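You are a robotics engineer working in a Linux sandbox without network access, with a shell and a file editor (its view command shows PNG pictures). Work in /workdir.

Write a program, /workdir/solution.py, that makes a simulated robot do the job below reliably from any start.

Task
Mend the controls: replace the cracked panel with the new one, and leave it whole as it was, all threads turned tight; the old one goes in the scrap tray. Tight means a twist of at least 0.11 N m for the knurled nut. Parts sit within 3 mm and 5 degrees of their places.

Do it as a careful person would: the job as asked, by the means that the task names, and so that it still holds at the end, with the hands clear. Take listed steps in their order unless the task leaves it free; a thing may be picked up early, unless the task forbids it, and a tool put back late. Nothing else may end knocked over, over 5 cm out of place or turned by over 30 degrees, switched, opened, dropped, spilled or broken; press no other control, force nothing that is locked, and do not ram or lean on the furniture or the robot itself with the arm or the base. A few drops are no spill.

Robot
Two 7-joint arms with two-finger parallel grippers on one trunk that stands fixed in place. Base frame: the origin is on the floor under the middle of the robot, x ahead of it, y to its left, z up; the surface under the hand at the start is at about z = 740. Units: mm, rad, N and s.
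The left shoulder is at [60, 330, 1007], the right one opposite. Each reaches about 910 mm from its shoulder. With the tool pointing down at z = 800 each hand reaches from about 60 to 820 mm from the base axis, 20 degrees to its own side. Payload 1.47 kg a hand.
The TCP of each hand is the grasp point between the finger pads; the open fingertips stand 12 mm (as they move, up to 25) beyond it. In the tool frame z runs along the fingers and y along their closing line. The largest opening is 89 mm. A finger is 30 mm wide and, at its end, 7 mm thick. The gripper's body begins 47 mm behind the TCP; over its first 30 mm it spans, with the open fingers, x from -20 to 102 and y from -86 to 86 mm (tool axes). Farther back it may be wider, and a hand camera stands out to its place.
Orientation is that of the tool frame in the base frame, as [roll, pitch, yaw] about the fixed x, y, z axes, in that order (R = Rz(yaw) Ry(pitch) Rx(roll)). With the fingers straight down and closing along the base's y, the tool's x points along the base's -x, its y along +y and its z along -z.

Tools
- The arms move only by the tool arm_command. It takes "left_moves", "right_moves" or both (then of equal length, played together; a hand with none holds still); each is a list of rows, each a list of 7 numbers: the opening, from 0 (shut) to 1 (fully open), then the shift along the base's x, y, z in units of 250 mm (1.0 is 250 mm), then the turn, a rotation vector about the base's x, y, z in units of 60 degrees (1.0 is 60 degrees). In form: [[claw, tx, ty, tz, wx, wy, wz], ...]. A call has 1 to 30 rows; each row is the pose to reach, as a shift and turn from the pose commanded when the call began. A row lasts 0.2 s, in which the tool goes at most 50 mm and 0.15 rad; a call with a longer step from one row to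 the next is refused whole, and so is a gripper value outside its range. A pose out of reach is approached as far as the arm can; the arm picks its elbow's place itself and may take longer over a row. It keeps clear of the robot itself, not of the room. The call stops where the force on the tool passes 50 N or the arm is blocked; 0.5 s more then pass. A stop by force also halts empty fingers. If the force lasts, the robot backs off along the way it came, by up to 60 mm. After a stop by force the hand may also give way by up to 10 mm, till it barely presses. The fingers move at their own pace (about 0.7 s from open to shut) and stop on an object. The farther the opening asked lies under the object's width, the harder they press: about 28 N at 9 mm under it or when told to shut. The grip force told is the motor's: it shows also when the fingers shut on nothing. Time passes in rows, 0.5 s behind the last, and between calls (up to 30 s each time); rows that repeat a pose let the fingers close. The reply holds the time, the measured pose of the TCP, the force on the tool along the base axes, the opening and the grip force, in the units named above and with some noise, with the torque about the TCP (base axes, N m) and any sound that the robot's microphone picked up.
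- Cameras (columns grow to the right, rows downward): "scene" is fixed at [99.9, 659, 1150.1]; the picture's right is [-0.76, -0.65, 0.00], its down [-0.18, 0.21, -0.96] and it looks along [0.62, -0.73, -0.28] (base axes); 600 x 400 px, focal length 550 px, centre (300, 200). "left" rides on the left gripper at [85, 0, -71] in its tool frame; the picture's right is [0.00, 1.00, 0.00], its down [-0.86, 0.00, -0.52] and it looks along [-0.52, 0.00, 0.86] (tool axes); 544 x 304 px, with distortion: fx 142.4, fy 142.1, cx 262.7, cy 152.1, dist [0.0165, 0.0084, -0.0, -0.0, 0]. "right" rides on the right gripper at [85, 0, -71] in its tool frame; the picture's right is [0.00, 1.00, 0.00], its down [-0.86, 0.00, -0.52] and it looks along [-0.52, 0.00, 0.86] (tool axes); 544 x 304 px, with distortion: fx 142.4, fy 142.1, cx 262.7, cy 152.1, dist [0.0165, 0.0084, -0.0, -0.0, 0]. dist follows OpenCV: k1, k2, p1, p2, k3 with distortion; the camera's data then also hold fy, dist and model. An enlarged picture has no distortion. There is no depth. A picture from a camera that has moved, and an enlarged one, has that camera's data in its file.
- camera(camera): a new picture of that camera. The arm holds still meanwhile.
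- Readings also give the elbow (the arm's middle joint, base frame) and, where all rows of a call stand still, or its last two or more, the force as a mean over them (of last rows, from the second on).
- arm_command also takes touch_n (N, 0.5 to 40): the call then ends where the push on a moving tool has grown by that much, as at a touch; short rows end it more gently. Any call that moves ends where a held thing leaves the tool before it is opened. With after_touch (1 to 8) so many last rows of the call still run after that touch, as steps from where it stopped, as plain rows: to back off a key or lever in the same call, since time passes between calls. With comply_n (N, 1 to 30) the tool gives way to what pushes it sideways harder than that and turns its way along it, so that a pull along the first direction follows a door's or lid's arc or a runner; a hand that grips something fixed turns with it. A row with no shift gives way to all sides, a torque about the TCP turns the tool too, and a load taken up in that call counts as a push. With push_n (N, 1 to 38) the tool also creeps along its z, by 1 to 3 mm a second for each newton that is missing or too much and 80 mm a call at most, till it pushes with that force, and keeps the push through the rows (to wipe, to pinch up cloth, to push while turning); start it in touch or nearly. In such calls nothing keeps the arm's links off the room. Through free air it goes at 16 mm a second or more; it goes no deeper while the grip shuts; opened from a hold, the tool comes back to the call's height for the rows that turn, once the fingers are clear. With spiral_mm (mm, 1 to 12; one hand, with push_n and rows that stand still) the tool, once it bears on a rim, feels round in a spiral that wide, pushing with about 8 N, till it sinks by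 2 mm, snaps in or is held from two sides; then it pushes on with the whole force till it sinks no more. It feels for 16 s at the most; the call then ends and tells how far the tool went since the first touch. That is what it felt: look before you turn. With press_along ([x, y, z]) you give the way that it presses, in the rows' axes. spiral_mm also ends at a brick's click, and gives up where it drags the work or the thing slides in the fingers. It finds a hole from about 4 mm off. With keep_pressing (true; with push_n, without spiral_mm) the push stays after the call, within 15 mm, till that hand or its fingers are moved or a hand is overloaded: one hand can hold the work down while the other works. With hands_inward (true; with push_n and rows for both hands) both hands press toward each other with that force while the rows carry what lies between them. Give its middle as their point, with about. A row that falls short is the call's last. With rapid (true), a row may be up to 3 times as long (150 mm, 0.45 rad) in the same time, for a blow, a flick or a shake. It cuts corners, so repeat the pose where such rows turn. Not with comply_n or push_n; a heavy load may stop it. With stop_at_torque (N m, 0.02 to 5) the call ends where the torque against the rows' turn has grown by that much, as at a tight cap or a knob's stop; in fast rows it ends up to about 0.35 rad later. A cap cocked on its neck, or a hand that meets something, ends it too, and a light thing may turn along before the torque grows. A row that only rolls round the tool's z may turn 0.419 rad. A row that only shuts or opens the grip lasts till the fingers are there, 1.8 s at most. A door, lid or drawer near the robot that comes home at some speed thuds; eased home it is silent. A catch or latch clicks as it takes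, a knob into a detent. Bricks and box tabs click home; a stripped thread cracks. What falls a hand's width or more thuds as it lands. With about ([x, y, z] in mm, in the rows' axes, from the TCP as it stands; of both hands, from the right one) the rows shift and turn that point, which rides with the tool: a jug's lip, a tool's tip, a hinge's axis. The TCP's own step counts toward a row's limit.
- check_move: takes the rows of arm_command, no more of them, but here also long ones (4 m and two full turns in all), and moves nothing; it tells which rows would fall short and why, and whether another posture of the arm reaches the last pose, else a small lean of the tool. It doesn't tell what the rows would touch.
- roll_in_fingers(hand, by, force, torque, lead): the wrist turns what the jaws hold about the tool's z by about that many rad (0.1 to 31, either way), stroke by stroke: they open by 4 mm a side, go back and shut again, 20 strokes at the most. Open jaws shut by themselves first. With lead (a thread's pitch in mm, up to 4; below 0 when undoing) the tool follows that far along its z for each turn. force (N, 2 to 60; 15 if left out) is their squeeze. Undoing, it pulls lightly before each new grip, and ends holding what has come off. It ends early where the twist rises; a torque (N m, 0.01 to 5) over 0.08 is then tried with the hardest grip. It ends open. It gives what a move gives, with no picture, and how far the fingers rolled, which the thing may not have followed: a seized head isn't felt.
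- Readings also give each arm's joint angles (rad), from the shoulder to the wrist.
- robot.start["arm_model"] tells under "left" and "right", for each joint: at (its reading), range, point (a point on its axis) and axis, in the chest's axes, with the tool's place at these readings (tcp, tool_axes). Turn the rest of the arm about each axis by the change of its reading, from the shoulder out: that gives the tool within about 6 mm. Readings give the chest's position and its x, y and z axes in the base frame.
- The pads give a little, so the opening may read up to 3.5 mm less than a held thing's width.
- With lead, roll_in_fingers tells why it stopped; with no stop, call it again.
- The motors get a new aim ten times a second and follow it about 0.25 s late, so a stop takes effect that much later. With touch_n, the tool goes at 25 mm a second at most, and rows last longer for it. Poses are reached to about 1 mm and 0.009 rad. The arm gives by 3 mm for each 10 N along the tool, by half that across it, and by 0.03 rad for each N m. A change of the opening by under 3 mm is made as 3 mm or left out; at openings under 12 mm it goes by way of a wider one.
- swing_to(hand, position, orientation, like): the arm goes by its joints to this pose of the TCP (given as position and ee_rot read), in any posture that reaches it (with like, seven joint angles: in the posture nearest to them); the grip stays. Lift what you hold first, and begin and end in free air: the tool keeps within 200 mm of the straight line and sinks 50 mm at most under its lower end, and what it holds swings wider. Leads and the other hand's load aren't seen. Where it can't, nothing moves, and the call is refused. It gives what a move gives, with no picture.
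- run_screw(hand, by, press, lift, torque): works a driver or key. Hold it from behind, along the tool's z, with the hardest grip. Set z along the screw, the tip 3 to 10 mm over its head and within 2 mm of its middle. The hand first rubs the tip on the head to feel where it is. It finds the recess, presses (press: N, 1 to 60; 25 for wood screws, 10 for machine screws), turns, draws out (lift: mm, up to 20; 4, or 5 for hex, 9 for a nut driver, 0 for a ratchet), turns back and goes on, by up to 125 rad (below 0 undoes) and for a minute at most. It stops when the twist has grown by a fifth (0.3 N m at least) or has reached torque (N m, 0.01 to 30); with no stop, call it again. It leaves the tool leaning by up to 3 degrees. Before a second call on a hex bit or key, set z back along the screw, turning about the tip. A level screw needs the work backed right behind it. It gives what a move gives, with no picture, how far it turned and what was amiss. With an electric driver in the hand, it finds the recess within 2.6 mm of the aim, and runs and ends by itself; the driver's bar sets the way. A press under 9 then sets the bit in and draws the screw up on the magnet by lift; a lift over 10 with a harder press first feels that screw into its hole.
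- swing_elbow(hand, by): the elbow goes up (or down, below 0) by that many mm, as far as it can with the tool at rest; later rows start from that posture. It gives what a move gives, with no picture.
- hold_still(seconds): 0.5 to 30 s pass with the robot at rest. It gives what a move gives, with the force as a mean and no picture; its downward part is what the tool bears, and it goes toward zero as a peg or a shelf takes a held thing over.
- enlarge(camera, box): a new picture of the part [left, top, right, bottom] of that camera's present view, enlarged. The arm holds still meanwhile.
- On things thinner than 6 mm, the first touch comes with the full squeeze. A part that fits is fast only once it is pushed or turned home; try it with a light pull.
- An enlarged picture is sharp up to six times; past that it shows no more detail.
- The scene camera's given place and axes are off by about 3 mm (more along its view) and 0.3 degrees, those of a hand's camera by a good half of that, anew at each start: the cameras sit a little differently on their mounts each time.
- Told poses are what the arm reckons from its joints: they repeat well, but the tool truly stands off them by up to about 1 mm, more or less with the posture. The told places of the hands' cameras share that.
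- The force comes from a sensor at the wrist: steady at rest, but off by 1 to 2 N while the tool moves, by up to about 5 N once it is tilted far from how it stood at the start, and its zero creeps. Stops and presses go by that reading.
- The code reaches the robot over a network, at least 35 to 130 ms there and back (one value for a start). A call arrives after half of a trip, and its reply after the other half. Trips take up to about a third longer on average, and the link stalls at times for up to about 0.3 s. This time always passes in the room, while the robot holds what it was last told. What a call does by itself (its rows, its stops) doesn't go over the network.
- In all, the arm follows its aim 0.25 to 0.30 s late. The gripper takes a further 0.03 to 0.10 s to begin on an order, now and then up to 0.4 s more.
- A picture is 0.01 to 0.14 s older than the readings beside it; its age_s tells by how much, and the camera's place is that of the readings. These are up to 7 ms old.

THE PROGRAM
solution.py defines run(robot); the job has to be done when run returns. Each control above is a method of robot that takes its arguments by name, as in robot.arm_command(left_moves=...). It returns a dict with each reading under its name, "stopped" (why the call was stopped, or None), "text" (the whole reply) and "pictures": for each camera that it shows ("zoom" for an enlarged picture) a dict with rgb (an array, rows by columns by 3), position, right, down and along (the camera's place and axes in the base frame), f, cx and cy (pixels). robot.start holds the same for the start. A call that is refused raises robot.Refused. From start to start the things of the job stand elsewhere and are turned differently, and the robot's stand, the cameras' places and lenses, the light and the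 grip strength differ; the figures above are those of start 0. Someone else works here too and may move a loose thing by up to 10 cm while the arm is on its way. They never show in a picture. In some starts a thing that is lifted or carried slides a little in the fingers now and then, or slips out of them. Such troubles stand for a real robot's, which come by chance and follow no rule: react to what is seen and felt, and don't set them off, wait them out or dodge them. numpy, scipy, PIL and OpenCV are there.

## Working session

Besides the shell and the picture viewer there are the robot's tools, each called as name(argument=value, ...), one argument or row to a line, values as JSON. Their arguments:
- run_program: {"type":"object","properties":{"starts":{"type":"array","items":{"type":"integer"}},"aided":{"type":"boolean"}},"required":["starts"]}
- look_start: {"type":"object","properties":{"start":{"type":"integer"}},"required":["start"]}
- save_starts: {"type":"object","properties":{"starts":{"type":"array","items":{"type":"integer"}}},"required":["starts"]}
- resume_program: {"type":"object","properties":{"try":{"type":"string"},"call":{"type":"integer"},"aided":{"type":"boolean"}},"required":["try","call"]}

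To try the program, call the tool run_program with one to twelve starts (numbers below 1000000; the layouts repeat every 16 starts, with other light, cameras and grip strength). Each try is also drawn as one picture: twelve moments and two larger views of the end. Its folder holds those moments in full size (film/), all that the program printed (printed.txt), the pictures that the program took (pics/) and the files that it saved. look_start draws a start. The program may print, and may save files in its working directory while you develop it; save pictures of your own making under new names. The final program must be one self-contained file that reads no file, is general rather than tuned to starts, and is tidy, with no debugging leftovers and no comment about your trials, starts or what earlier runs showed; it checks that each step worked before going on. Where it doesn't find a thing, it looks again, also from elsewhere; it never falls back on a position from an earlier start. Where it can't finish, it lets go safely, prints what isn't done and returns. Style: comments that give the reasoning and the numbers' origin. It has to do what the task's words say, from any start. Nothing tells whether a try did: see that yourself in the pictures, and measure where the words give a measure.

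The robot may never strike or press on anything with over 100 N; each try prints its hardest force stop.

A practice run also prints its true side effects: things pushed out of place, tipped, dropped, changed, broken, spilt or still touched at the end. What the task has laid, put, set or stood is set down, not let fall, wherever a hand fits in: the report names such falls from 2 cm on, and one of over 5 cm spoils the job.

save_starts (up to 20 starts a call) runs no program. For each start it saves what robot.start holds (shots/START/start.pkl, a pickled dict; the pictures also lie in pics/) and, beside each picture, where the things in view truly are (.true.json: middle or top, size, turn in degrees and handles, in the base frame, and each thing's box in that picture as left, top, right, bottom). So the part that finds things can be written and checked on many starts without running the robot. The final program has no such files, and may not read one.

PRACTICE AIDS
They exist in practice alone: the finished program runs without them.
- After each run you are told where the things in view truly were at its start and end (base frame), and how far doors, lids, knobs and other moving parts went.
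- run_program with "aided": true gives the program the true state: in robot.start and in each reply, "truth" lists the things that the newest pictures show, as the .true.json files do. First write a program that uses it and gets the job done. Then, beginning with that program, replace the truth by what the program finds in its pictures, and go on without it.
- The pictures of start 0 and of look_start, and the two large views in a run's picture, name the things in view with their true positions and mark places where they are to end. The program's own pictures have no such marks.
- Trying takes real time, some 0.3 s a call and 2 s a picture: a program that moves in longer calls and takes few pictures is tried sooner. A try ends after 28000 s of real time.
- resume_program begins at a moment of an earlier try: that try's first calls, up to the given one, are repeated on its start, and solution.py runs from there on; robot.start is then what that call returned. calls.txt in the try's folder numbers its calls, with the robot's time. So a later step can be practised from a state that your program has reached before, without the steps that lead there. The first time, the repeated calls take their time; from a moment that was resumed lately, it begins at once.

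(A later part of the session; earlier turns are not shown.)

run_program(
  starts=[0,3,4,6,7,9],
  aided=true,
)

```text
start 0: the program ran to its end; ended at 2195 s after 1062 calls; force stops 0; side effects: none; picture: runs/020_start0/film.png
truly, at the start (base frame, mm): new panel middle [618.0, -87.0, 754.0], turned -9.0 degrees; knurled nut middle [571.0, 151.0, 791.0], turned -90.0 degrees; switch tip middle [571.0, 151.0, 806.0], turned -90.0 degrees; knurled nut middle [578.0, 101.0, 791.0], turned -90.0 degrees; black knob middle [578.0, 101.0, 805.0], turned -90.0 degrees; knurled nut middle [586.0, 42.0, 791.0], turned -90.0 degrees; black knob middle [586.0, 42.0, 805.0], turned -90.0 degrees; cracked panel middle [579.0, 95.0, 784.0], turned -82.0 degrees; scrap tray top [643.0, -185.0, 744.0], turned -90.0 degrees; panel rest middle [618.0, -87.0, 745.0], turned -9.0 degrees; scrap tray middle [643.0, -185.0, 752.0], turned -90.0 degrees; guitar body middle [672.0, 182.0, 774.0], turned -90.0 degrees
truly, at the end (base frame, mm): new panel middle [618.0, -87.0, 754.0], turned -9.0 degrees; knurled nut middle [571.0, 151.0, 791.0], turned -90.0 degrees; switch tip middle [424.0, 148.0, 750.0], turned 68.0 degrees; knurled nut middle [578.0, 101.0, 791.0], turned -90.0 degrees; black knob middle [444.0, 88.0, 749.0], turned -90.0 degrees; knurled nut middle [515.0, 12.0, 748.0], turned 163.0 degrees; black knob middle [577.0, -8.0, 749.0], turned -179.0 degrees; cracked panel middle [579.0, 95.0, 784.0], turned -82.0 degrees; scrap tray top [643.0, -185.0, 744.0], turned -90.0 degrees; guitar body middle [672.0, 181.0, 774.0], turned -90.0 degrees; panel rest middle [618.0, -87.0, 745.0], turned -9.0 degrees; gold pole piece middle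 [569.0, 502.0, 759.0], turned -90.0 degrees; gold pole piece middle [605.0, 502.0, 759.0], turned -90.0 degrees; scrap tray middle [643.0, -185.0, 752.0], turned -90.0 degrees; gold pole piece middle [641.0, 502.0, 759.0], turned -90.0 degrees; silver pole piece middle [569.0, 538.0, 759.0], turned -90.0 degrees
DEV done 20 1062 12 mishaps

start 3: the program ran to its end; ended at 1803 s after 831 calls; force stops 0; side effects: none; picture: runs/020_start3/film.png
truly, at the start (base frame, mm): new panel middle [579.0, -22.0, 754.0], turned 4.0 degrees; knurled nut middle [571.0, 200.0, 791.0], turned -90.0 degrees; switch tip middle [571.0, 200.0, 806.0], turned -90.0 degrees; knurled nut middle [578.0, 151.0, 791.0], turned -90.0 degrees; black knob middle [578.0, 151.0, 805.0], turned -90.0 degrees; knurled nut middle [587.0, 92.0, 791.0], turned -90.0 degrees; black knob middle [587.0, 92.0, 805.0], turned -90.0 degrees; cracked panel middle [579.0, 145.0, 784.0], turned -82.0 degrees; scrap tray top [643.0, -135.0, 744.0], turned -90.0 degrees; panel rest middle [579.0, -22.0, 745.0], turned 4.0 degrees; guitar body middle [672.0, 231.0, 774.0], turned -90.0 degrees; scrap tray middle [643.0, -135.0, 752.0], turned -90.0 degrees
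truly, at the end (base frame, mm): new panel middle [582.0, -24.0, 754.0], turned 2.0 degrees; knurled nut middle [571.0, 200.0, 791.0], turned -90.0 degrees; switch tip middle [425.0, 196.0, 750.0], turned -147.0 degrees; knurled nut middle [578.0, 150.0, 791.0], turned -90.0 degrees; black knob middle [445.0, 136.0, 749.0], turned -90.0 degrees; knurled nut middle [568.0, 5.0, 743.0], turned -138.0 degrees; black knob middle [470.0, 71.0, 749.0], turned 126.0 degrees; cracked panel middle [579.0, 144.0, 784.0], turned -82.0 degrees; scrap tray top [643.0, -135.0, 744.0], turned -90.0 degrees; panel rest middle [579.0, -23.0, 745.0], turned 3.0 degrees; scrap tray middle [643.0, -135.0, 752.0], turned -90.0 degrees; guitar body middle [672.0, 231.0, 774.0], turned -90.0 degrees
DEV done 20 831 8 mishaps

start 4: the program ran to its end; ended at 2207 s after 1069 calls; force stops 0; side effects: none; picture: runs/020_start4/film.png
truly, at the start (base frame, mm): new panel middle [604.0, -27.0, 754.0], turned -13.0 degrees; knurled nut middle [621.0, 200.0, 791.0], turned -90.0 degrees; switch tip middle [621.0, 200.0, 806.0], turned -90.0 degrees; knurled nut middle [628.0, 151.0, 791.0], turned -90.0 degrees; black knob middle [628.0, 151.0, 805.0], turned -90.0 degrees; knurled nut middle [637.0, 92.0, 791.0], turned -90.0 degrees; black knob middle [637.0, 92.0, 805.0], turned -90.0 degrees; cracked panel middle [629.0, 145.0, 784.0], turned -82.0 degrees; scrap tray top [693.0, -135.0, 744.0], turned -90.0 degrees; panel rest middle [604.0, -27.0, 745.0], turned -13.0 degrees; scrap tray middle [693.0, -135.0, 752.0], turned -90.0 degrees
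truly, at the end (base frame, mm): new panel middle [604.0, -27.0, 754.0], turned -13.0 degrees; knurled nut middle [621.0, 200.0, 791.0], turned -90.0 degrees; switch tip middle [474.0, 198.0, 750.0], turned 62.0 degrees; knurled nut middle [628.0, 151.0, 791.0], turned -90.0 degrees; black knob middle [497.0, 139.0, 749.0], turned -90.0 degrees; knurled nut middle [590.0, 72.0, 743.0], turned -167.0 degrees; black knob middle [631.0, 34.0, 751.0], turned -69.0 degrees; cracked panel middle [629.0, 145.0, 784.0], turned -82.0 degrees; scrap tray top [693.0, -135.0, 744.0], turned -90.0 degrees; panel rest middle [604.0, -27.0, 745.0], turned -13.0 degrees; scrap tray middle [693.0, -135.0, 752.0], turned -90.0 degrees; guitar body middle [722.0, 231.0, 774.0], turned -90.0 degrees; control panel leaflet middle [995.0, 134.0, 873.0], turned -92.0 degrees
DEV done 20 1069 13 mishaps

start 6: the program ran to its end; ended at 2025 s after 959 calls; force stops 0; side effects: none; picture: runs/020_start6/film.png
truly, at the start (base frame, mm): new panel middle [487.0, 31.0, 754.0], turned 12.0 degrees; knurled nut middle [521.0, 250.0, 791.0], turned -90.0 degrees; switch tip middle [521.0, 250.0, 806.0], turned -90.0 degrees; knurled nut middle [528.0, 201.0, 791.0], turned -90.0 degrees; black knob middle [528.0, 201.0, 805.0], turned -90.0 degrees; knurled nut middle [537.0, 142.0, 791.0], turned -90.0 degrees; black knob middle [537.0, 142.0, 805.0], turned -90.0 degrees; cracked panel middle [529.0, 195.0, 784.0], turned -82.0 degrees; scrap tray top [593.0, -85.0, 744.0], turned -90.0 degrees; panel rest middle [487.0, 31.0, 745.0], turned 12.0 degrees; guitar body middle [622.0, 281.0, 774.0], turned -90.0 degrees; scrap tray middle [593.0, -85.0, 752.0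], turned -90.0 degrees
truly, at the end (base frame, mm): new panel middle [487.0, 30.0, 754.0], turned 11.0 degrees; knurled nut middle [521.0, 250.0, 791.0], turned -90.0 degrees; switch tip middle [375.0, 247.0, 750.0], turned -22.0 degrees; knurled nut middle [528.0, 200.0, 791.0], turned -90.0 degrees; black knob middle [394.0, 187.0, 749.0], turned -90.0 degrees; knurled nut middle [344.0, 101.0, 743.0], turned 121.0 degrees; black knob middle [404.0, 122.0, 749.0], turned 176.0 degrees; cracked panel middle [529.0, 195.0, 784.0], turned -82.0 degrees; scrap tray top [593.0, -85.0, 744.0], turned -90.0 degrees; panel rest middle [487.0, 31.0, 745.0], turned 12.0 degrees; scrap tray middle [593.0, -85.0, 752.0], turned -90.0 degrees; guitar body middle [622.0, 281.0, 774.0], turned -90.0 degrees
DEV done 20 959 1 mishaps

start 7: the program ran to its end; ended at 1328 s after 580 calls; force stops 0; side effects: none; picture: runs/020_start7/film.png
truly, at the start (base frame, mm): new panel middle [644.0, -91.0, 754.0], turned 2.0 degrees; knurled nut middle [571.0, 151.0, 791.0], turned -90.0 degrees; switch tip middle [571.0, 151.0, 806.0], turned -90.0 degrees; black knob middle [578.0, 101.0, 805.0], turned -90.0 degrees; knurled nut middle [586.0, 42.0, 791.0], turned -90.0 degrees; black knob middle [586.0, 42.0, 805.0], turned -90.0 degrees; cracked panel middle [579.0, 95.0, 784.0], turned -82.0 degrees; scrap tray top [643.0, -185.0, 744.0], turned -90.0 degrees; scrap tray middle [643.0, -185.0, 752.0], turned -90.0 degrees; panel rest middle [644.0, -91.0, 745.0], turned 2.0 degrees; guitar body middle [672.0, 182.0, 774.0], turned -90.0 degrees; gold pole piece middle [569.0, 502.0, 759.0], turned -90.0 degrees
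truly, at the end (base frame, mm): new panel middle [645.0, -91.0, 754.0], turned 2.0 degrees; knurled nut middle [571.0, 150.0, 791.0], turned -90.0 degrees; switch tip middle [428.0, 149.0, 750.0], turned 31.0 degrees; knurled nut middle [578.0, 100.0, 791.0], turned -90.0 degrees; black knob middle [557.0, -69.0, 751.0], turned -122.0 degrees; knurled nut middle [677.0, -57.0, 748.0], turned 20.0 degrees; black knob middle [453.0, 19.0, 749.0], turned 171.0 degrees; cracked panel middle [579.0, 95.0, 784.0], turned -82.0 degrees; scrap tray top [643.0, -185.0, 744.0], turned -90.0 degrees; panel rest middle [644.0, -91.0, 745.0], turned 2.0 degrees; guitar body middle [672.0, 181.0, 774.0], turned -90.0 degrees; scrap tray middle [643.0, -185.0, 752.0], turned -90.0 degrees
DEV done 20 580 3 mishaps

start 9: the program ran to its end; ended at 1770 s after 871 calls; force stops 0; side effects: none; picture: runs/020_start9/film.png
truly, at the start (base frame, mm): new panel middle [696.0, -80.0, 754.0], turned 13.0 degrees; knurled nut middle [571.0, 151.0, 791.0], turned -90.0 degrees; switch tip middle [571.0, 151.0, 806.0], turned -90.0 degrees; knurled nut middle [578.0, 101.0, 791.0], turned -90.0 degrees; black knob middle [578.0, 101.0, 805.0], turned -90.0 degrees; black knob middle [586.0, 42.0, 805.0], turned -90.0 degrees; cracked panel middle [579.0, 95.0, 784.0], turned -82.0 degrees; scrap tray top [643.0, -185.0, 744.0], turned -90.0 degrees; scrap tray middle [643.0, -185.0, 752.0], turned -90.0 degrees; guitar body middle [672.0, 182.0, 774.0], turned -90.0 degrees; gold pole piece middle [569.0, 502.0, 759.0], turned -90.0 degrees; gold pole piece middle [605.0, 502.0, 759.0], turned -90.0 degrees
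truly, at the end (base frame, mm): new panel middle [696.0, -80.0, 754.0], turned 13.0 degrees; knurled nut middle [571.0, 150.0, 791.0], turned -90.0 degrees; knurled nut middle [578.0, 101.0, 791.0], turned -90.0 degrees; black knob middle [443.0, 88.0, 749.0], turned -89.0 degrees; knurled nut middle [515.0, 31.0, 743.0], turned -127.0 degrees; black knob middle [453.0, 23.0, 749.0], turned 73.0 degrees; cracked panel middle [579.0, 95.0, 784.0], turned -82.0 degrees; scrap tray top [643.0, -185.0, 744.0], turned -90.0 degrees; scrap tray middle [643.0, -185.0, 752.0], turned -90.0 degrees; panel rest middle [696.0, -80.0, 745.0], turned 13.0 degrees; guitar body middle [672.0, 181.0, 774.0], turned -90.0 degrees
DEV done 20 871 13 mishaps
```

```bash
cd /workdir && ls && wc -l src/*.py
```

```text
build.py
chk.py
devlib.py
dist.py
ed.py
exp.py
lastp.py
lg.py
lgd.py
mont.py
old
ov.py
pics
rolls.py
runs
shots
solution.py
src
start0
t1.py
t2.py
t3.py
t4.py
t5.py
t6.py
t7.py
t8.py
t9.py
t_col.py
t_ex.py
t_sv.py
tmp
tr.py
vis0.py
x_drop.py
x_lean.py
x_settle.py
  125 src/a_head.py
  131 src/b_vision.py
  186 src/bb_outline.py
  173 src/c_arm.py
  293 src/d_scene.py
  209 src/e_hands.py
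  254 src/f_job.py
   86 src/z_dev.py
 1457 total
```

```bash
cd /workdir && cat src/a_head.py src/b_vision.py
```

```text
"""Replace the guitar's cracked control panel.

The work follows the leaflet backwards and then forwards: pull off the two knobs
and the switch tip, undo the three nuts, lay the cracked panel in the scrap tray,
lower the new panel over the posts, turn the nuts tight, and press the knobs and
the tip on till they click.  Loose parts wait on the bench meanwhile.

The left hand does the looking and the fine work; the right one, which is nearer
to the tray, takes the cracked panel away.  Every step checks its result and can
start over from whatever state a slip or a moved part has left behind.

Units: mm, N, N m, rad.
"""
from collections import namedtuple
from functools import partial

import cv2
import numpy as np
from scipy.ndimage import binary_fill_holes
from scipy.optimize import least_squares
from scipy.spatial import cKDTree
from scipy.spatial.transform import Rotation

# ---- The things, as measured in close pictures and by touch -------------------
BENCH_Z = 740.0                       # as told; replaced by the height that is felt
BODY_H = 40.0                         # the guitar's top over the bench
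PANEL_L, PANEL_W, PANEL_H = 160.0, 42.0, 8.0
HOLES = np.array([-54.0, 6.0, 56.0])  # from a panel's middle: knob, knob, switch
HOLE_R = 4.5
TRAY_L, TRAY_W, TRAY_H, TRAY_FLOOR = 210.0, 95.0, 25.0, 4.0
# Heights over the guitar's top.  A cap that is home has its foot at the thread's top.
THREAD_TOP, SHAFT_TOP = 16.0, 28.0
SHAFT_R, THREAD_R = [2.95, 2.95, 2.2], 3.9
PITCH = 1.25
KNOB_DISC_R = 7.53                    # a knob bears a bright disc on its black top

# `grip` is the TCP's height over a held thing's foot: the fingertips end 2.6 mm
# short of a cap's foot and 1 mm short of the others'.  `sure` is the share of its
# outline that must show as edges: halfway between the thing and its look-alikes.
Kind = namedtuple("Kind", "name width height grip sure")
KNOB = Kind("knob", 22.8, 18.0, 28.0, 0.48)
TIP = Kind("switch tip", 12.4, 21.0, 28.0, 0.48)
NUT = Kind("nut", 16.2, 6.0, 26.4, 0.32)
OLD_PANEL = Kind("cracked panel", PANEL_W, PANEL_H, 24.8, 0.42)
NEW_PANEL = Kind("new panel", PANEL_W, PANEL_H, 24.8, 0.42)
CAPS = [KNOB, KNOB, TIP]

# ---- The robot ----------------------------------------------------------------
FULL_GAP = 88.8
PAD_HALF_WIDTH = 15.0
JAW_ROOM = 11.0                       # by how much the jaws open wider than what they take
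# The fingers swing on links: how far the tips stand beyond the TCP at each opening.
TIP_GAPS = [0.0, 12.0, 23.0, 30.0, 42.0, 60.0, 88.8]
TIP_LENGTHS = [24.3, 25.3, 25.4, 25.0, 23.8, 21.2, 12.4]
# From the arm model: the wrist lies 247 behind the TCP and 76 off the tool's axis,
# and at most 649 from the shoulder; a nearly straight elbow tracks badly.
WRIST_BACK, WRIST_SIDE, WRIST_REACH = 247.0, 76.0, 630.0
CAMERA_SIDE = 85.0
# The last joint's windings at which the camera looks away from the robot, and toward it.
OUTWARD, INWARD = 0.65, 3.75
UP = np.array([0.0, 0.0, 1.0])


class Mishap(Exception):
    """A step went wrong in a way that another try may mend."""


class Unfinished(Exception):
    """The job cannot go on."""


class Part:
    """A thing to be handled, and what is known of its whereabouts."""

    def __init__(self, kind, post=None, fitted=True):
        self.kind, self.post = kind, post
        self.fitted = fitted      # it is in its place on the guitar
        self.parked = False       # it was left standing on the bench
        self.centre = None        # where it was last seen or held
        self.axis = UP            # toward its top; on a panel, toward the switch's hole
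        self.failed_grips = []    # places and yaws tried since it was last held

    def lying(self):
        return abs(self.axis[2]) < 0.5


def tip_length(gap):
    return float(np.interp(gap, TIP_GAPS, TIP_LENGTHS))


def heading(angle):
    return np.array([np.cos(angle), np.sin(angle), 0.0])


def bearing(vector):
    return float(np.arctan2(vector[1], vector[0]))


def unit(vector):
    return vector / np.linalg.norm(vector)


def wrap(angle):
    return (angle + np.pi) % (2 * np.pi) - np.pi


def at(point, z):
    return np.array([point[0], point[1], z], float)


def apart(a, b):
    """Distance as seen from above."""
    return float(np.hypot(a[0] - b[0], a[1] - b[1]))


def grid(pitch, count):
    """Level offsets, up to `count` steps each way, the nearest first."""
    steps = range(-count, count + 1)
    return sorted((pitch * np.array([x, y, 0.0]) for x in steps for y in steps), key=np.linalg.norm)


def tool_axes(yaw, lean=0.0):
    """Fingers down.  heading(yaw) points away from the hand's camera, the jaws
    close across it, and a lean takes the wrist that way."""
    return Rotation.from_euler("yz", [lean, yaw]).as_matrix() @ np.diag([-1.0, 1.0, -1.0])


# ---- Pictures, and finding things roughly by their colour ---------------------
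class View:
    """A picture with its camera; `mount` corrects the told place and axes."""

    def __init__(self, picture, mount=np.zeros(6), grey=np.ones(3)):
        self.picture = picture
        told = np.array([picture["right"], picture["down"], picture["along"]], float)
        self.eye = np.array(picture["position"], float) + mount[:3] @ told
        self.axes = Rotation.from_rotvec(mount[3:]).as_matrix() @ told
        self.grey = np.asarray(grey, np.float32)
        self.known_slopes = {}

    def rgb(self):
        """Colours relative to the bench's grey, which takes out light and cast."""
        return self.picture["rgb"].astype(np.float32) / self.grey

    def slopes(self, around, blur):
        """Relative change of each colour per mm, along the columns and along the rows."""
        size = max(round(self.pixel_size(around), 2), 0.01)
        if (size, blur) not in self.known_slopes:
            # The offset keeps the grain of dark areas from counting as edges.
            smooth = cv2.GaussianBlur(np.log(self.rgb() + 0.25), (0, 0), max(0.8, blur / size))
            self.known_slopes[size, blur] = [np.ascontiguousarray(slope / size)
                                             for slope in np.gradient(smooth, axis=(1, 0))]
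        return self.known_slopes[size, blur]

    def project(self, points):
        lens = self.picture
        local = (np.asarray(points, float) - self.eye) @ self.axes.T
        xy = local[..., :2] / np.maximum(local[..., 2:], 1.0)
        if lens.get("dist") is not None:
            r2 = (xy ** 2).sum(-1, keepdims=True)
            xy = xy * (1 + lens["dist"][0] * r2 + lens["dist"][1] * r2 ** 2)
        return xy * [lens["f"], lens.get("fy", lens["f"])] + [lens["cx"] - 0.5, lens["cy"] - 0.5]

    def pixel_size(self, point):
        return float((np.asarray(point) - self.eye) @ self.axes[2]) / self.picture["f"]

    def sample(self, points, *images):
        """Values of each image where a 2-D array of points shows; 0 outside of it."""
        uv = np.clip(self.project(points), -9.0, 9000.0).astype(np.float32)
        return [cv2.remap(image, uv, None, cv2.INTER_LINEAR) for image in images]

    def miss(self, point, other):
        """By how much the line of sight through the point passes the other one."""
        return float(np.linalg.norm(np.cross(unit(point - self.eye), other - self.eye)))


class Plan:
    """A view redrawn to scale from above, true for what lies at the centre's height."""

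    def __init__(self, view, centre, half, scale):
        steps = np.arange(-round(half / scale), round(half / scale) + 1) * scale
        x, y = np.meshgrid(centre[0] + steps, centre[1] + steps)
        self.points = np.dstack([x, y, np.full_like(x, centre[2])])
        self.scale = scale
        self.rgb, = view.sample(self.points, view.rgb())
        r, g, b = np.moveaxis(self.rgb + 0.02, 2, 0)
        self.bright = self.rgb.mean(2)
        lit = self.bright > 0.35
        # The limits lie about halfway between the colours of the things.
        self.teal = lit & (g > 1.45 * r) & (b > 1.3 * r)
        self.tan = lit & (g > 1.3 * b) & (r > g) & (r < 1.5 * g)
        self.orange = lit & (r > 1.55 * g) & (g > 1.6 * b)
        self.red = lit & (r > 1.7 * g) & (g < 1.4 * b)
        self.neutral = lit & (abs(np.log(r / g)) < 0.17) & (abs(np.log(b / g)) < 0.17)

    def edges(self):
        """Where a colour changes by over 4 % in one step, which grain and soft shadows don't."""
        smooth = cv2.GaussianBlur(np.log(self.rgb + 0.25), (0, 0), 1.2)
        return np.hypot(*np.gradient(smooth, axis=(0, 1))).max(2) > 0.04

    def room(self):
        """How far the bare bench extends around each point."""
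        bare = self.neutral & ~self.edges()
        return cv2.distanceTransform(np.pad(bare, 1).astype(np.uint8), cv2.DIST_L2, 5)[1:-1, 1:-1] * self.scale

    def round_kernel(self, diameter):
        size = 2 * int(diameter / self.scale / 2) + 1
        return cv2.getStructuringElement(cv2.MORPH_ELLIPSE, (size, size))

    def bars(self, mask, bridge, length, width, slack):
        """The patches that are within `slack` of that size, with gaps up to `bridge` closed."""
        closed = cv2.morphologyEx(mask.astype(np.uint8), cv2.MORPH_CLOSE, self.round_kernel(bridge))
        count, labels, stats, _ = cv2.connectedComponentsWithStats(closed)
        found = []
        for label in range(1, count):
            if stats[label, cv2.CC_STAT_AREA] * self.scale ** 2 < 0.3 * length * width:
                continue
            patch = labels == label
            middle, sides, degrees = cv2.minAreaRect(self.points[patch][:, :2].astype(np.float32))
            misfit = max(abs(max(sides) - length), 2 * abs(min(sides) - width))
            if misfit < slack:
                direction = np.radians(degrees + (90 if sides[1] > sides[0] else 0))
                found.append(Bar(misfit, at(middle, self.points[0, 0, 2]), direction, max(sides), patch))
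        return sorted(found, key=lambda bar: bar.misfit)

    def around(self, patch, margin):
        return cv2.dilate(patch.astype(np.uint8), self.round_kernel(2 * margin)).astype(bool)


Bar = namedtuple("Bar", "misfit middle direction length patch")


def bench_grey(picture, hand):
    """The bench fills most of what a hand's camera sees under the hand."""
    pixels = Plan(View(picture), at(hand, BENCH_Z), 250, 5).rgb.reshape(-1, 3)
    high, low = pixels.max(1), pixels.min(1)
    return np.median(pixels[(high > 50) & (low > 0.62 * high)], axis=0)


def find_controls(plan):
    """The tan panel on the teal body: its middle and the direction of the orange tip."""
    for bar in plan.bars(plan.tan, 26, PANEL_L, PANEL_W, 40):
        tip = plan.points[plan.around(bar.patch, 20) & plan.orange]
        if plan.teal[plan.around(bar.patch, 12) & ~bar.patch].mean() > 0.4 and len(tip) >= 5:
            backward = (np.median(tip, axis=0) - bar.middle) @ heading(bar.direction) < 0
            return bar.middle, bar.direction + np.pi * backward
    return None


def find_panel(view, kind, around, half):
    """A loose panel as a Bar; the slack allows for its unknown height and slope."""
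    plan = Plan(view, around, half, 2.0)
    # The white one is 1.3 to 1.8 times as bright as the bench, by shadows and overexposure.
    masks = [plan.tan] if kind is OLD_PANEL else [plan.neutral & (plan.bright > level)
                                                  for level in (1.1, 1.2, 1.3, 1.4, 1.55)]
    bars = [bar for mask in masks for bar in plan.bars(mask, 14, PANEL_L, PANEL_W, 45)]
    return min(bars, key=lambda bar: bar.misfit, default=None)
```

```bash
cd /workdir && cat src/bb_outline.py src/c_arm.py
```

```text
# ---- Finding things exactly by their outlines ---------------------------------
# An outline has rows of point, tangent, outward direction and sign.  The sign is +1
# where the inside is brighter, -1 where darker, and 0 where it may be either.
def circle(radius, height, sign=0, middle=0.0, spread=np.pi, count=36):
    """An arc around the upright, `spread` to either side of the bearing `middle`."""
    angles = middle + spread * (np.arange(count) * 2 + 1 - count) / count
    outward = np.c_[np.cos(angles), np.sin(angles), np.zeros(count)]
    return np.c_[outward * radius + UP * height, np.cross(UP, outward), outward, np.full(count, sign)]


def near_arc(radius, height, sight, count=14):
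    return circle(radius, height, 0, bearing(-sight), 1.2, count)


def far_arc(radius, height, sight, count=14):
    return circle(radius, height, 0, bearing(sight), 1.2, count)


def flanks(radius, low, high, sight, count=6, taper=0.0):
    """The two straight edges that an upright cylinder or cone shows."""
    sides = [heading(bearing(sight) + turn) for turn in (np.pi / 2, -np.pi / 2)]
    return np.array([[*(side * (radius - taper * height) + UP * height), *UP, *side, 0]
                     for side in sides for height in np.linspace(low, high, count)])


def knurls(radius, heights, sight):
    """The close upright lines on the near side of a knurled cylinder."""
    arcs = np.concatenate([circle(radius, height, 0, bearing(-sight), 0.9, 15) for height in heights])
    return np.c_[arcs[:, :3], np.tile(UP, (len(arcs), 1)), arcs[:, 3:6], arcs[:, 9]]


def dome(radius, height, sight):
    """The upper half of what a ball with its centre at that height shows."""
    side = heading(bearing(sight) - np.pi / 2)
    angles = np.linspace(0, np.pi, 24)[:, None]
    outward = side * np.cos(angles) + np.cross(side, sight) * np.sin(angles)
    return np.c_[UP * height + radius * outward, np.cross(sight, outward), outward, np.zeros(len(angles))]


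def placed(outline, shift, turn=np.zeros(3)):
    vectors = Rotation.from_rotvec(turn).apply(outline[:, :9].reshape(-1, 3)).reshape(-1, 9)
    return np.c_[vectors[:, :3] + shift, vectors[:, 3:], outline[:, 9]]


def part_outline(kind, sight, axis=UP):
    """A knob, tip or nut with its centre at the origin and its top toward `axis`."""
    turn = np.arccos(axis[2]) * heading(bearing(axis) + np.pi / 2)
    sight = Rotation.from_rotvec(-turn).apply(unit(sight))
    from_top = sight[2] < 0
    foot_arc, top_arc = (near_arc, far_arc) if from_top else (far_arc, near_arc)
    if kind is KNOB:
        pieces = [foot_arc(11.1, 0.0, sight), top_arc(10.1, 17.0, sight), flanks(11.1, 2, 15, sight, taper=0.06)]
        if sight[2] < -0.3:
            pieces.append(circle(KNOB_DISC_R, KNOB.height, +1))
    elif kind is TIP:
        pieces = [foot_arc(6.0, 0.0, sight), dome(6.0, TIP.height - 6.0, sight), flanks(6.0, 2, 13, sight)]
    else:
        face = NUT.height if from_top else 0.0
        # On its edge it is as grey as the bench, and shows its knurls rather than its bore.
        marks = circle(4.1, face, count=24) if axis[2] > 0.5 else knurls(8.1, (1.8, 3.0, 4.2), sight)
        pieces = [circle(8.1, face), marks, near_arc(8.2, NUT.height - face, sight, 18)]
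    return placed(placed(np.concatenate(pieces), -UP * kind.height / 2), 0.0, turn)


def post_outline(index, sight, cap_on, nut_on):
    """A post with what is on it; the origin lies on the guitar's top."""
    if cap_on:
        return placed(part_outline(CAPS[index], sight), UP * (THREAD_TOP + CAPS[index].height / 2))
    radius = SHAFT_R[index]
    shaft = np.r_[circle(radius - 1.05, SHAFT_TOP, count=20), circle(radius, SHAFT_TOP - 1, count=20),
                  flanks(radius, 18, 26.5, sight, 8)]
    if nut_on:
        top = PANEL_H + NUT.height
        return np.r_[shaft, circle(8.1, top, count=24), near_arc(4.1, top, sight, 10)]
    return np.r_[shaft, flanks(THREAD_R, 9, 15, sight), near_arc(THREAD_R + 0.1, PANEL_H, sight, 10)]


def edge_share(view, slopes, outline, places):
    """For each place, how much of the outline lies on edges that run its way (-1 to 1).

    Edges across the outline count against it, so that knurls and grain give nothing,
    and strength saturates at about 8 % a mm, so that glints don't outvote shape.
    """
    points, tangents, outward, signs = outline[:, :3], outline[:, 3:6], outline[:, 6:9], outline[:, 9]
    there = places.mean(0) + points
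    uv = view.project(there)
    along = view.project(there + 0.1 * tangents) - uv
    normals = along[:, ::-1] * [1, -1] / (np.linalg.norm(along, axis=1, keepdims=True) + 1e-9)
    normals *= np.sign(((view.project(there + 0.1 * outward) - uv) * normals).sum(1))[:, None]
    nu, nv = normals.T[..., None].astype(np.float32)
    shares = []
    for batch in np.array_split(places, len(places) // 2000 + 1):
        du, dv = view.sample(batch[:, None] + points, *slopes)
        outwards, lengthwise = du * nu + dv * nv, du * nv - dv * nu
        edge, cross = (np.sqrt((values ** 2).mean(-1)) for values in (outwards, lengthwise))
        directed = np.where(signs == 0, edge, -signs * outwards.mean(-1))
        shares.append(((directed - cross) / (np.hypot(edge, cross) + 0.08)).mean(1))
    return np.concatenate(shares)


Fit = namedtuple("Fit", "place turned score view")


def match(view, outline, guess, slides, hinge=np.zeros(3), coarse=False):
    """Fit an outline whose origin is near `guess`.  It may shift by each vector of
    `slides` and turn by the rotation vector `hinge`, at the most and either way.

    The Fit holds the origin's best place, the angle turned and the edge_share() there.
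    """
    # Rounds of (window, step) in mm; the first step is under twice the blur, or edges slip through.
    blur, rounds = (0.5, [(np.inf, 0.9), (0.6, 0.3)]) if coarse else (0.25, [(np.inf, 0.45), (0.45, 0.15), (0.1, 0.05)])
    slopes = view.slopes(guess, blur)
    pivot = outline[:, :3].mean(0)
    centred = placed(outline, -pivot)
    uv = view.project(guess + outline[:, :3])
    extremes = [placed(centred, slide) for slide in slides] + [placed(centred, 0.0, hinge)]
    # How far each freedom moves the outline in the picture, in mm: that sets its steps.
    travels = [np.linalg.norm(view.project(guess + pivot + extreme[:, :3]) - uv, axis=1).max()
               * view.pixel_size(guess) + 1e-9 for extreme in extremes]
    best = np.zeros(len(travels))
    for window, step in rounds:
        counts = [int(min(travel, window) / step + 0.5) for travel in travels]
        *shifts, turns = [share + np.arange(-count, count + 1) * step / travel
                          for share, count, travel in zip(best, counts, travels)]
        shifts = np.stack(np.meshgrid(*shifts), -1).reshape(-1, len(slides))
        places = guess + pivot + shifts @ np.array(slides)
        scores = np.array([edge_share(view, slopes, placed(centred, 0.0, turn * hinge), places) for turn in turns])
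        turn, shift = np.unravel_index(scores.argmax(), scores.shape)
        best = np.r_[shifts[shift], turns[turn]]
    origin = places[shift] - Rotation.from_rotvec(best[-1] * hinge).apply(pivot)
    return Fit(origin, float(best[-1] * np.linalg.norm(hinge)), float(scores.max()), view)


def crossing(fits):
    """Where the lines of sight through these fits meet."""
    sights = [unit(fit.place - fit.view.eye) for fit in fits]
    across = [np.eye(3) - np.outer(sight, sight) for sight in sights]
    return np.linalg.solve(sum(across), sum(matrix @ fit.view.eye for matrix, fit in zip(across, fits)))


def level(span):
    return [np.array([span, 0.0, 0.0]), np.array([0.0, span, 0.0])]


def find_posts(view, middle, direction, cap_on, nut_on, span):
    """All three posts are fitted as one, so that no glint can draw one of them off."""
    offsets = [heading(direction) * hole for hole in HOLES]
    sights = [middle + offset + UP * 22 - view.eye for offset in offsets]
    outline = np.concatenate([placed(post_outline(i, sights[i], cap_on[i], nut_on[i]), offsets[i]) for i in range(3)])
    return match(view, outline, middle, level(span), UP * span / 100)


def find_holes(view, kind, bar):
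    """A Fit for each of a panel's three holes, in their order along the Bar found before."""
    seen = find_panel(view, kind, bar.middle, 130)
    if seen is None:
        return None
    along = heading(seen.direction) * np.sign(np.cos(seen.direction - bar.direction)) * seen.length / PANEL_L
    return [match(view, circle(HOLE_R, 0.0, -1), seen.middle + along * station, level(12)) for station in (-55, 0, 55)]


def postures(kind, count=24):
    """The ways in which a part comes to rest; a nut is alike at both ends."""
    sideways = [heading(2 * np.pi * turn / count) for turn in range(count // 2 if kind is NUT else count)]
    return [UP] + [-UP] * (kind is KNOB) + sideways


def find_loose(views, kind, guess, slides, axes, coarse=False):
    """The axis that suits all views best, and its Fit in each of them, the best first."""
    found = [(axis, [match(view, part_outline(kind, guess - view.eye, axis), guess, slides, coarse=coarse)
                     for view in views]) for axis in axes]
    axis, fits = max(found, key=lambda posture: sum(fit.score for fit in posture[1]))
    return axis, sorted(fits, key=lambda fit: -fit.score)


def sightings(view, kind, cells):
    """A Fit of what is most like the part in each cell of 24 mm that has edges in it."""
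    found = []
    for cell in cells:
        if Plan(view, cell, 14, 1.0).edges().sum() > 20:
            _, (rough,) = find_loose([view], kind, cell, level(12), postures(kind), coarse=True)
            if rough.score > 0.4 * kind.sure:
                found += find_loose([view], kind, rough.place, level(1), postures(kind, 48))[1]
    return sorted(found, key=lambda fit: -fit.score)


# ---- One arm ------------------------------------------------------------------
class Arm:
    """Every move is reckoned from the measured pose, so errors do not add up."""

    def __init__(self, robot, side):
        self.robot, self.side = robot, side
        self.sign = 1.0 if side == "left" else -1.0
        self.shoulder = np.array([60.0, 330.0 * self.sign, 1007.0])
        self.load = None          # the Part in the jaws
        self.opening, self.lean = FULL_GAP, 0.0
        self.read(robot.start)
        picture = robot.start["pictures"][side]
        self.mount, self.grey = np.zeros(6), bench_grey(picture, self.position)
        self.lens = {key: value for key, value in picture.items() if key != "rgb"}
        self.lens_pose = (self.position, self.axes)

    def read(self, reply):
        self.position = np.array(reply[self.side + "_position"], float)
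        self.axes = Rotation.from_euler("xyz", reply[self.side + "_ee_rot"]).as_matrix()
        self.force = np.array(reply[self.side + "_force"], float)
        self.gap = float(reply[self.side + "_finger_gap"])
        self.last_joint = float(reply[self.side + "_joint angles"][6])
        self.yaw = bearing(self.axes[:, 1]) - np.pi / 2
        self.stopped = reply.get("stopped") or ""
        return reply

    def winding(self, position, yaw):
        """How far the last joint is wound there, 0 to 2 pi; it reads about 3.2 less."""
        return (self.sign * (yaw - bearing(position - self.shoulder))) % (2 * np.pi)

    def yaw_for(self, position, winding):
        return bearing(position - self.shoulder) + self.sign * winding

    def easy_yaw(self, position, yaw):
        """The nearest yaw that keeps the last joint off its stops."""
        return self.yaw_for(position, np.clip(self.winding(position, yaw), 0.4, 2 * np.pi - 0.4))

    def spare_reach(self, position, yaw, lean=0.0):
        """What is left of the arm's reach at this pose; below 0 where it can't go."""
        if abs(self.winding(position, yaw) - np.pi) > 2.8:
            return -np.inf
        along = tool_axes(yaw, lean)[:, 2]
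        span = position - WRIST_BACK * along - self.shoulder
        axial = span @ along
        radial = np.linalg.norm(span - axial * along)
        return WRIST_REACH - np.hypot(radial - WRIST_SIDE, axial)

    def command(self, steps, **options):
        """Play rows of (shift, rotation vector) at the present opening."""
        rows = [[self.opening / FULL_GAP, *map(float, np.r_[shift / 250.0, turn / (np.pi / 3)])]
                for shift, turn in steps]
        self.read(self.robot.arm_command(**{self.side + "_moves": rows}, **options))
        if self.load:
            kind = self.load.kind
            self.load.centre = self.position + self.axes[:, 2] * (kind.grip - kind.height / 2)
            if "left the tool" in self.stopped or self.gap < 2.0:
                self.load = None
                raise Mishap(f"the {kind.name} slipped out of the fingers")

    def expect_free(self):
        # In free air the force reads up to about 6 N.
        if self.stopped or np.linalg.norm(self.force) > 12:
            raise Mishap(f"the {self.side} hand met something on its way")

    def glide(self, position, yaw, gain):
        """That share of a straight move; the turn goes the way the last joint allows."""
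        turn = wrap(yaw - self.yaw)
        if abs(turn) > 0.1:
            wound = self.last_joint + 3.2
            wound += wrap(self.winding(self.position, self.yaw) - wound)
            swing = wrap(bearing(position - self.shoulder) - bearing(self.position - self.shoulder))
            turn = self.sign * (self.winding(position, yaw) - wound) + swing
        # Turning about the upright keeps a load level; about the tool, it saves reach.
        turn = turn * (UP if self.load else -self.axes[:, 2])
        whole = Rotation.from_matrix(tool_axes(yaw, self.lean) @ self.axes.T)
        tilt = (whole * Rotation.from_rotvec(-turn)).as_rotvec()
        shift = position - self.position
        # A row may go 50 mm and 0.15 rad, and 22 such rows turn by less than pi.
        # Loads go slowly, so that one that slips is not flung away.
        count = int(max(np.linalg.norm(shift) / (15 if self.load else 40), np.linalg.norm(turn + tilt) / 0.135)) + 1
        shares = gain * np.arange(1, min(count, 22) + 1) / count
        turns = [Rotation.from_rotvec(tilt * share) * Rotation.from_rotvec(turn * share) for share in shares]
        steps = [(shift * share, rotation.as_rotvec()) for share, rotation in zip(shares, turns)]
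        # Rows at rest let the arm settle: a picture is older than the readings.
        self.command(steps + steps[-1:] * 3)

    def move(self, position, yaw=None, lean=0.0, within=2.5):
        """Go through free air, keeping yaw and lean if no yaw is given.

        It corrects until the TCP is there: a pose out of reach falls short without a
        word, and the joints stick and then overshoot, so small errors are halved.
        """
        if yaw is None:
            yaw = self.yaw
        else:
            self.lean = lean
        for attempt in range(8):
            miss = np.linalg.norm((position - self.position) * [1.0, 1.0, 0.6])
            slant = Rotation.from_matrix(tool_axes(yaw, self.lean) @ self.axes.T).magnitude()
            if miss < within and slant < 0.007 + within / 200:
                return
            if attempt < 7:
                # A wide turn that three glides have not made needs a less stretched arm.
                nearer = 80 * heading(bearing(self.shoulder - position)) * (attempt == 3 and slant > 0.3)
                self.glide(position + nearer, yaw, 0.55 if miss < 1.5 and slant < 0.02 else 1.0)
                self.expect_free()
        if miss > within + 2.5 or slant > 0.05:
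            raise Mishap(f"the {self.side} hand does not get to {np.round(position)}")

    def follow(self, way):
        """Go through free air along close points."""
        self.command([(point - self.position, np.zeros(3)) for point in way])
        self.expect_free()
        self.move(way[-1])

    def shift(self, rise, stride=1.0, rest=0, **options):
        """Go straight up or down by `stride` a row, and stand still for `rest` rows."""
        count = int(np.clip(np.ceil(abs(rise) / stride), 1, 30 - rest))
        shares = np.minimum(np.arange(1, count + rest + 1) / count, 1.0)
        self.command([(UP * rise * share, np.zeros(3)) for share in shares], **options)

    def press(self, force, **options):
        self.shift(0.0, rest=9, push_n=force, **options)

    def feel_down(self, z, force, stride=1.0):
        """Sink toward that height; tells whether something was touched on the way."""
        self.shift(z - self.position[2], stride, touch_n=force)
        return bool(self.stopped)

    def set_gap(self, gap, **options):
        self.load = None
        gap = float(min(gap, FULL_GAP))
        if abs(gap - self.opening) > 1.0:
            self.opening = gap
            self.shift(0.0, rest=2, **options)

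    def grasp(self, part, **options):
        self.set_gap(0.0, **options)
        # It may be held across or lengthwise, and the pads give by up to 3.5 mm.
        sizes = part.kind.width, part.kind.height
        if not min(sizes) - 3.5 < self.gap < np.hypot(*sizes) + 2.0:
            raise Mishap(f"the jaws did not get the {part.kind.name}")
        self.load, part.fitted = part, False

    def roll(self, by, **options):
        """Roll what is between the jaws, and tell how far."""
        reply = self.read(self.robot.roll_in_fingers(hand=self.side, by=float(by), **options))
        self.opening = 0.0 if "still held" in self.stopped else self.gap
        return float(reply["fingers rolled"])

    def look(self):
        reply = self.robot.camera(camera=self.side)
        return View(reply["pictures"][self.side], self.mount, self.grey)

    def look_at(self, points, margin):
        """An enlarged picture of these points with that many mm around them."""
        position, axes = self.lens_pose
        carry = self.axes @ axes.T
        now = {key: carry @ self.lens[key] for key in ("right", "down", "along")}
        now["position"] = self.position + carry @ (self.lens["position"] - position)
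        view = View({**self.lens, **now, "dist": None}, self.mount)
        uv = view.project(points)
        pad = np.array([[margin / max(view.pixel_size(point), 0.1)] for point in points])
        low, high = (uv - pad).min(0), (uv + pad).max(0)
        # The camera's own proportions, at six times at the most: more adds no detail.
        frame = np.array([544.0, 304.0])
        size = frame * np.clip(((high - low) / frame).max(), 1 / 6, 1.0)
        corner = np.clip((low + high - size) / 2, 0.0, frame - size)
        box = [int(round(value)) for value in (*corner, *(corner + size))]
        reply = self.robot.enlarge(camera=self.side, box=box)
        return View(reply["pictures"]["zoom"], self.mount, self.grey)
```

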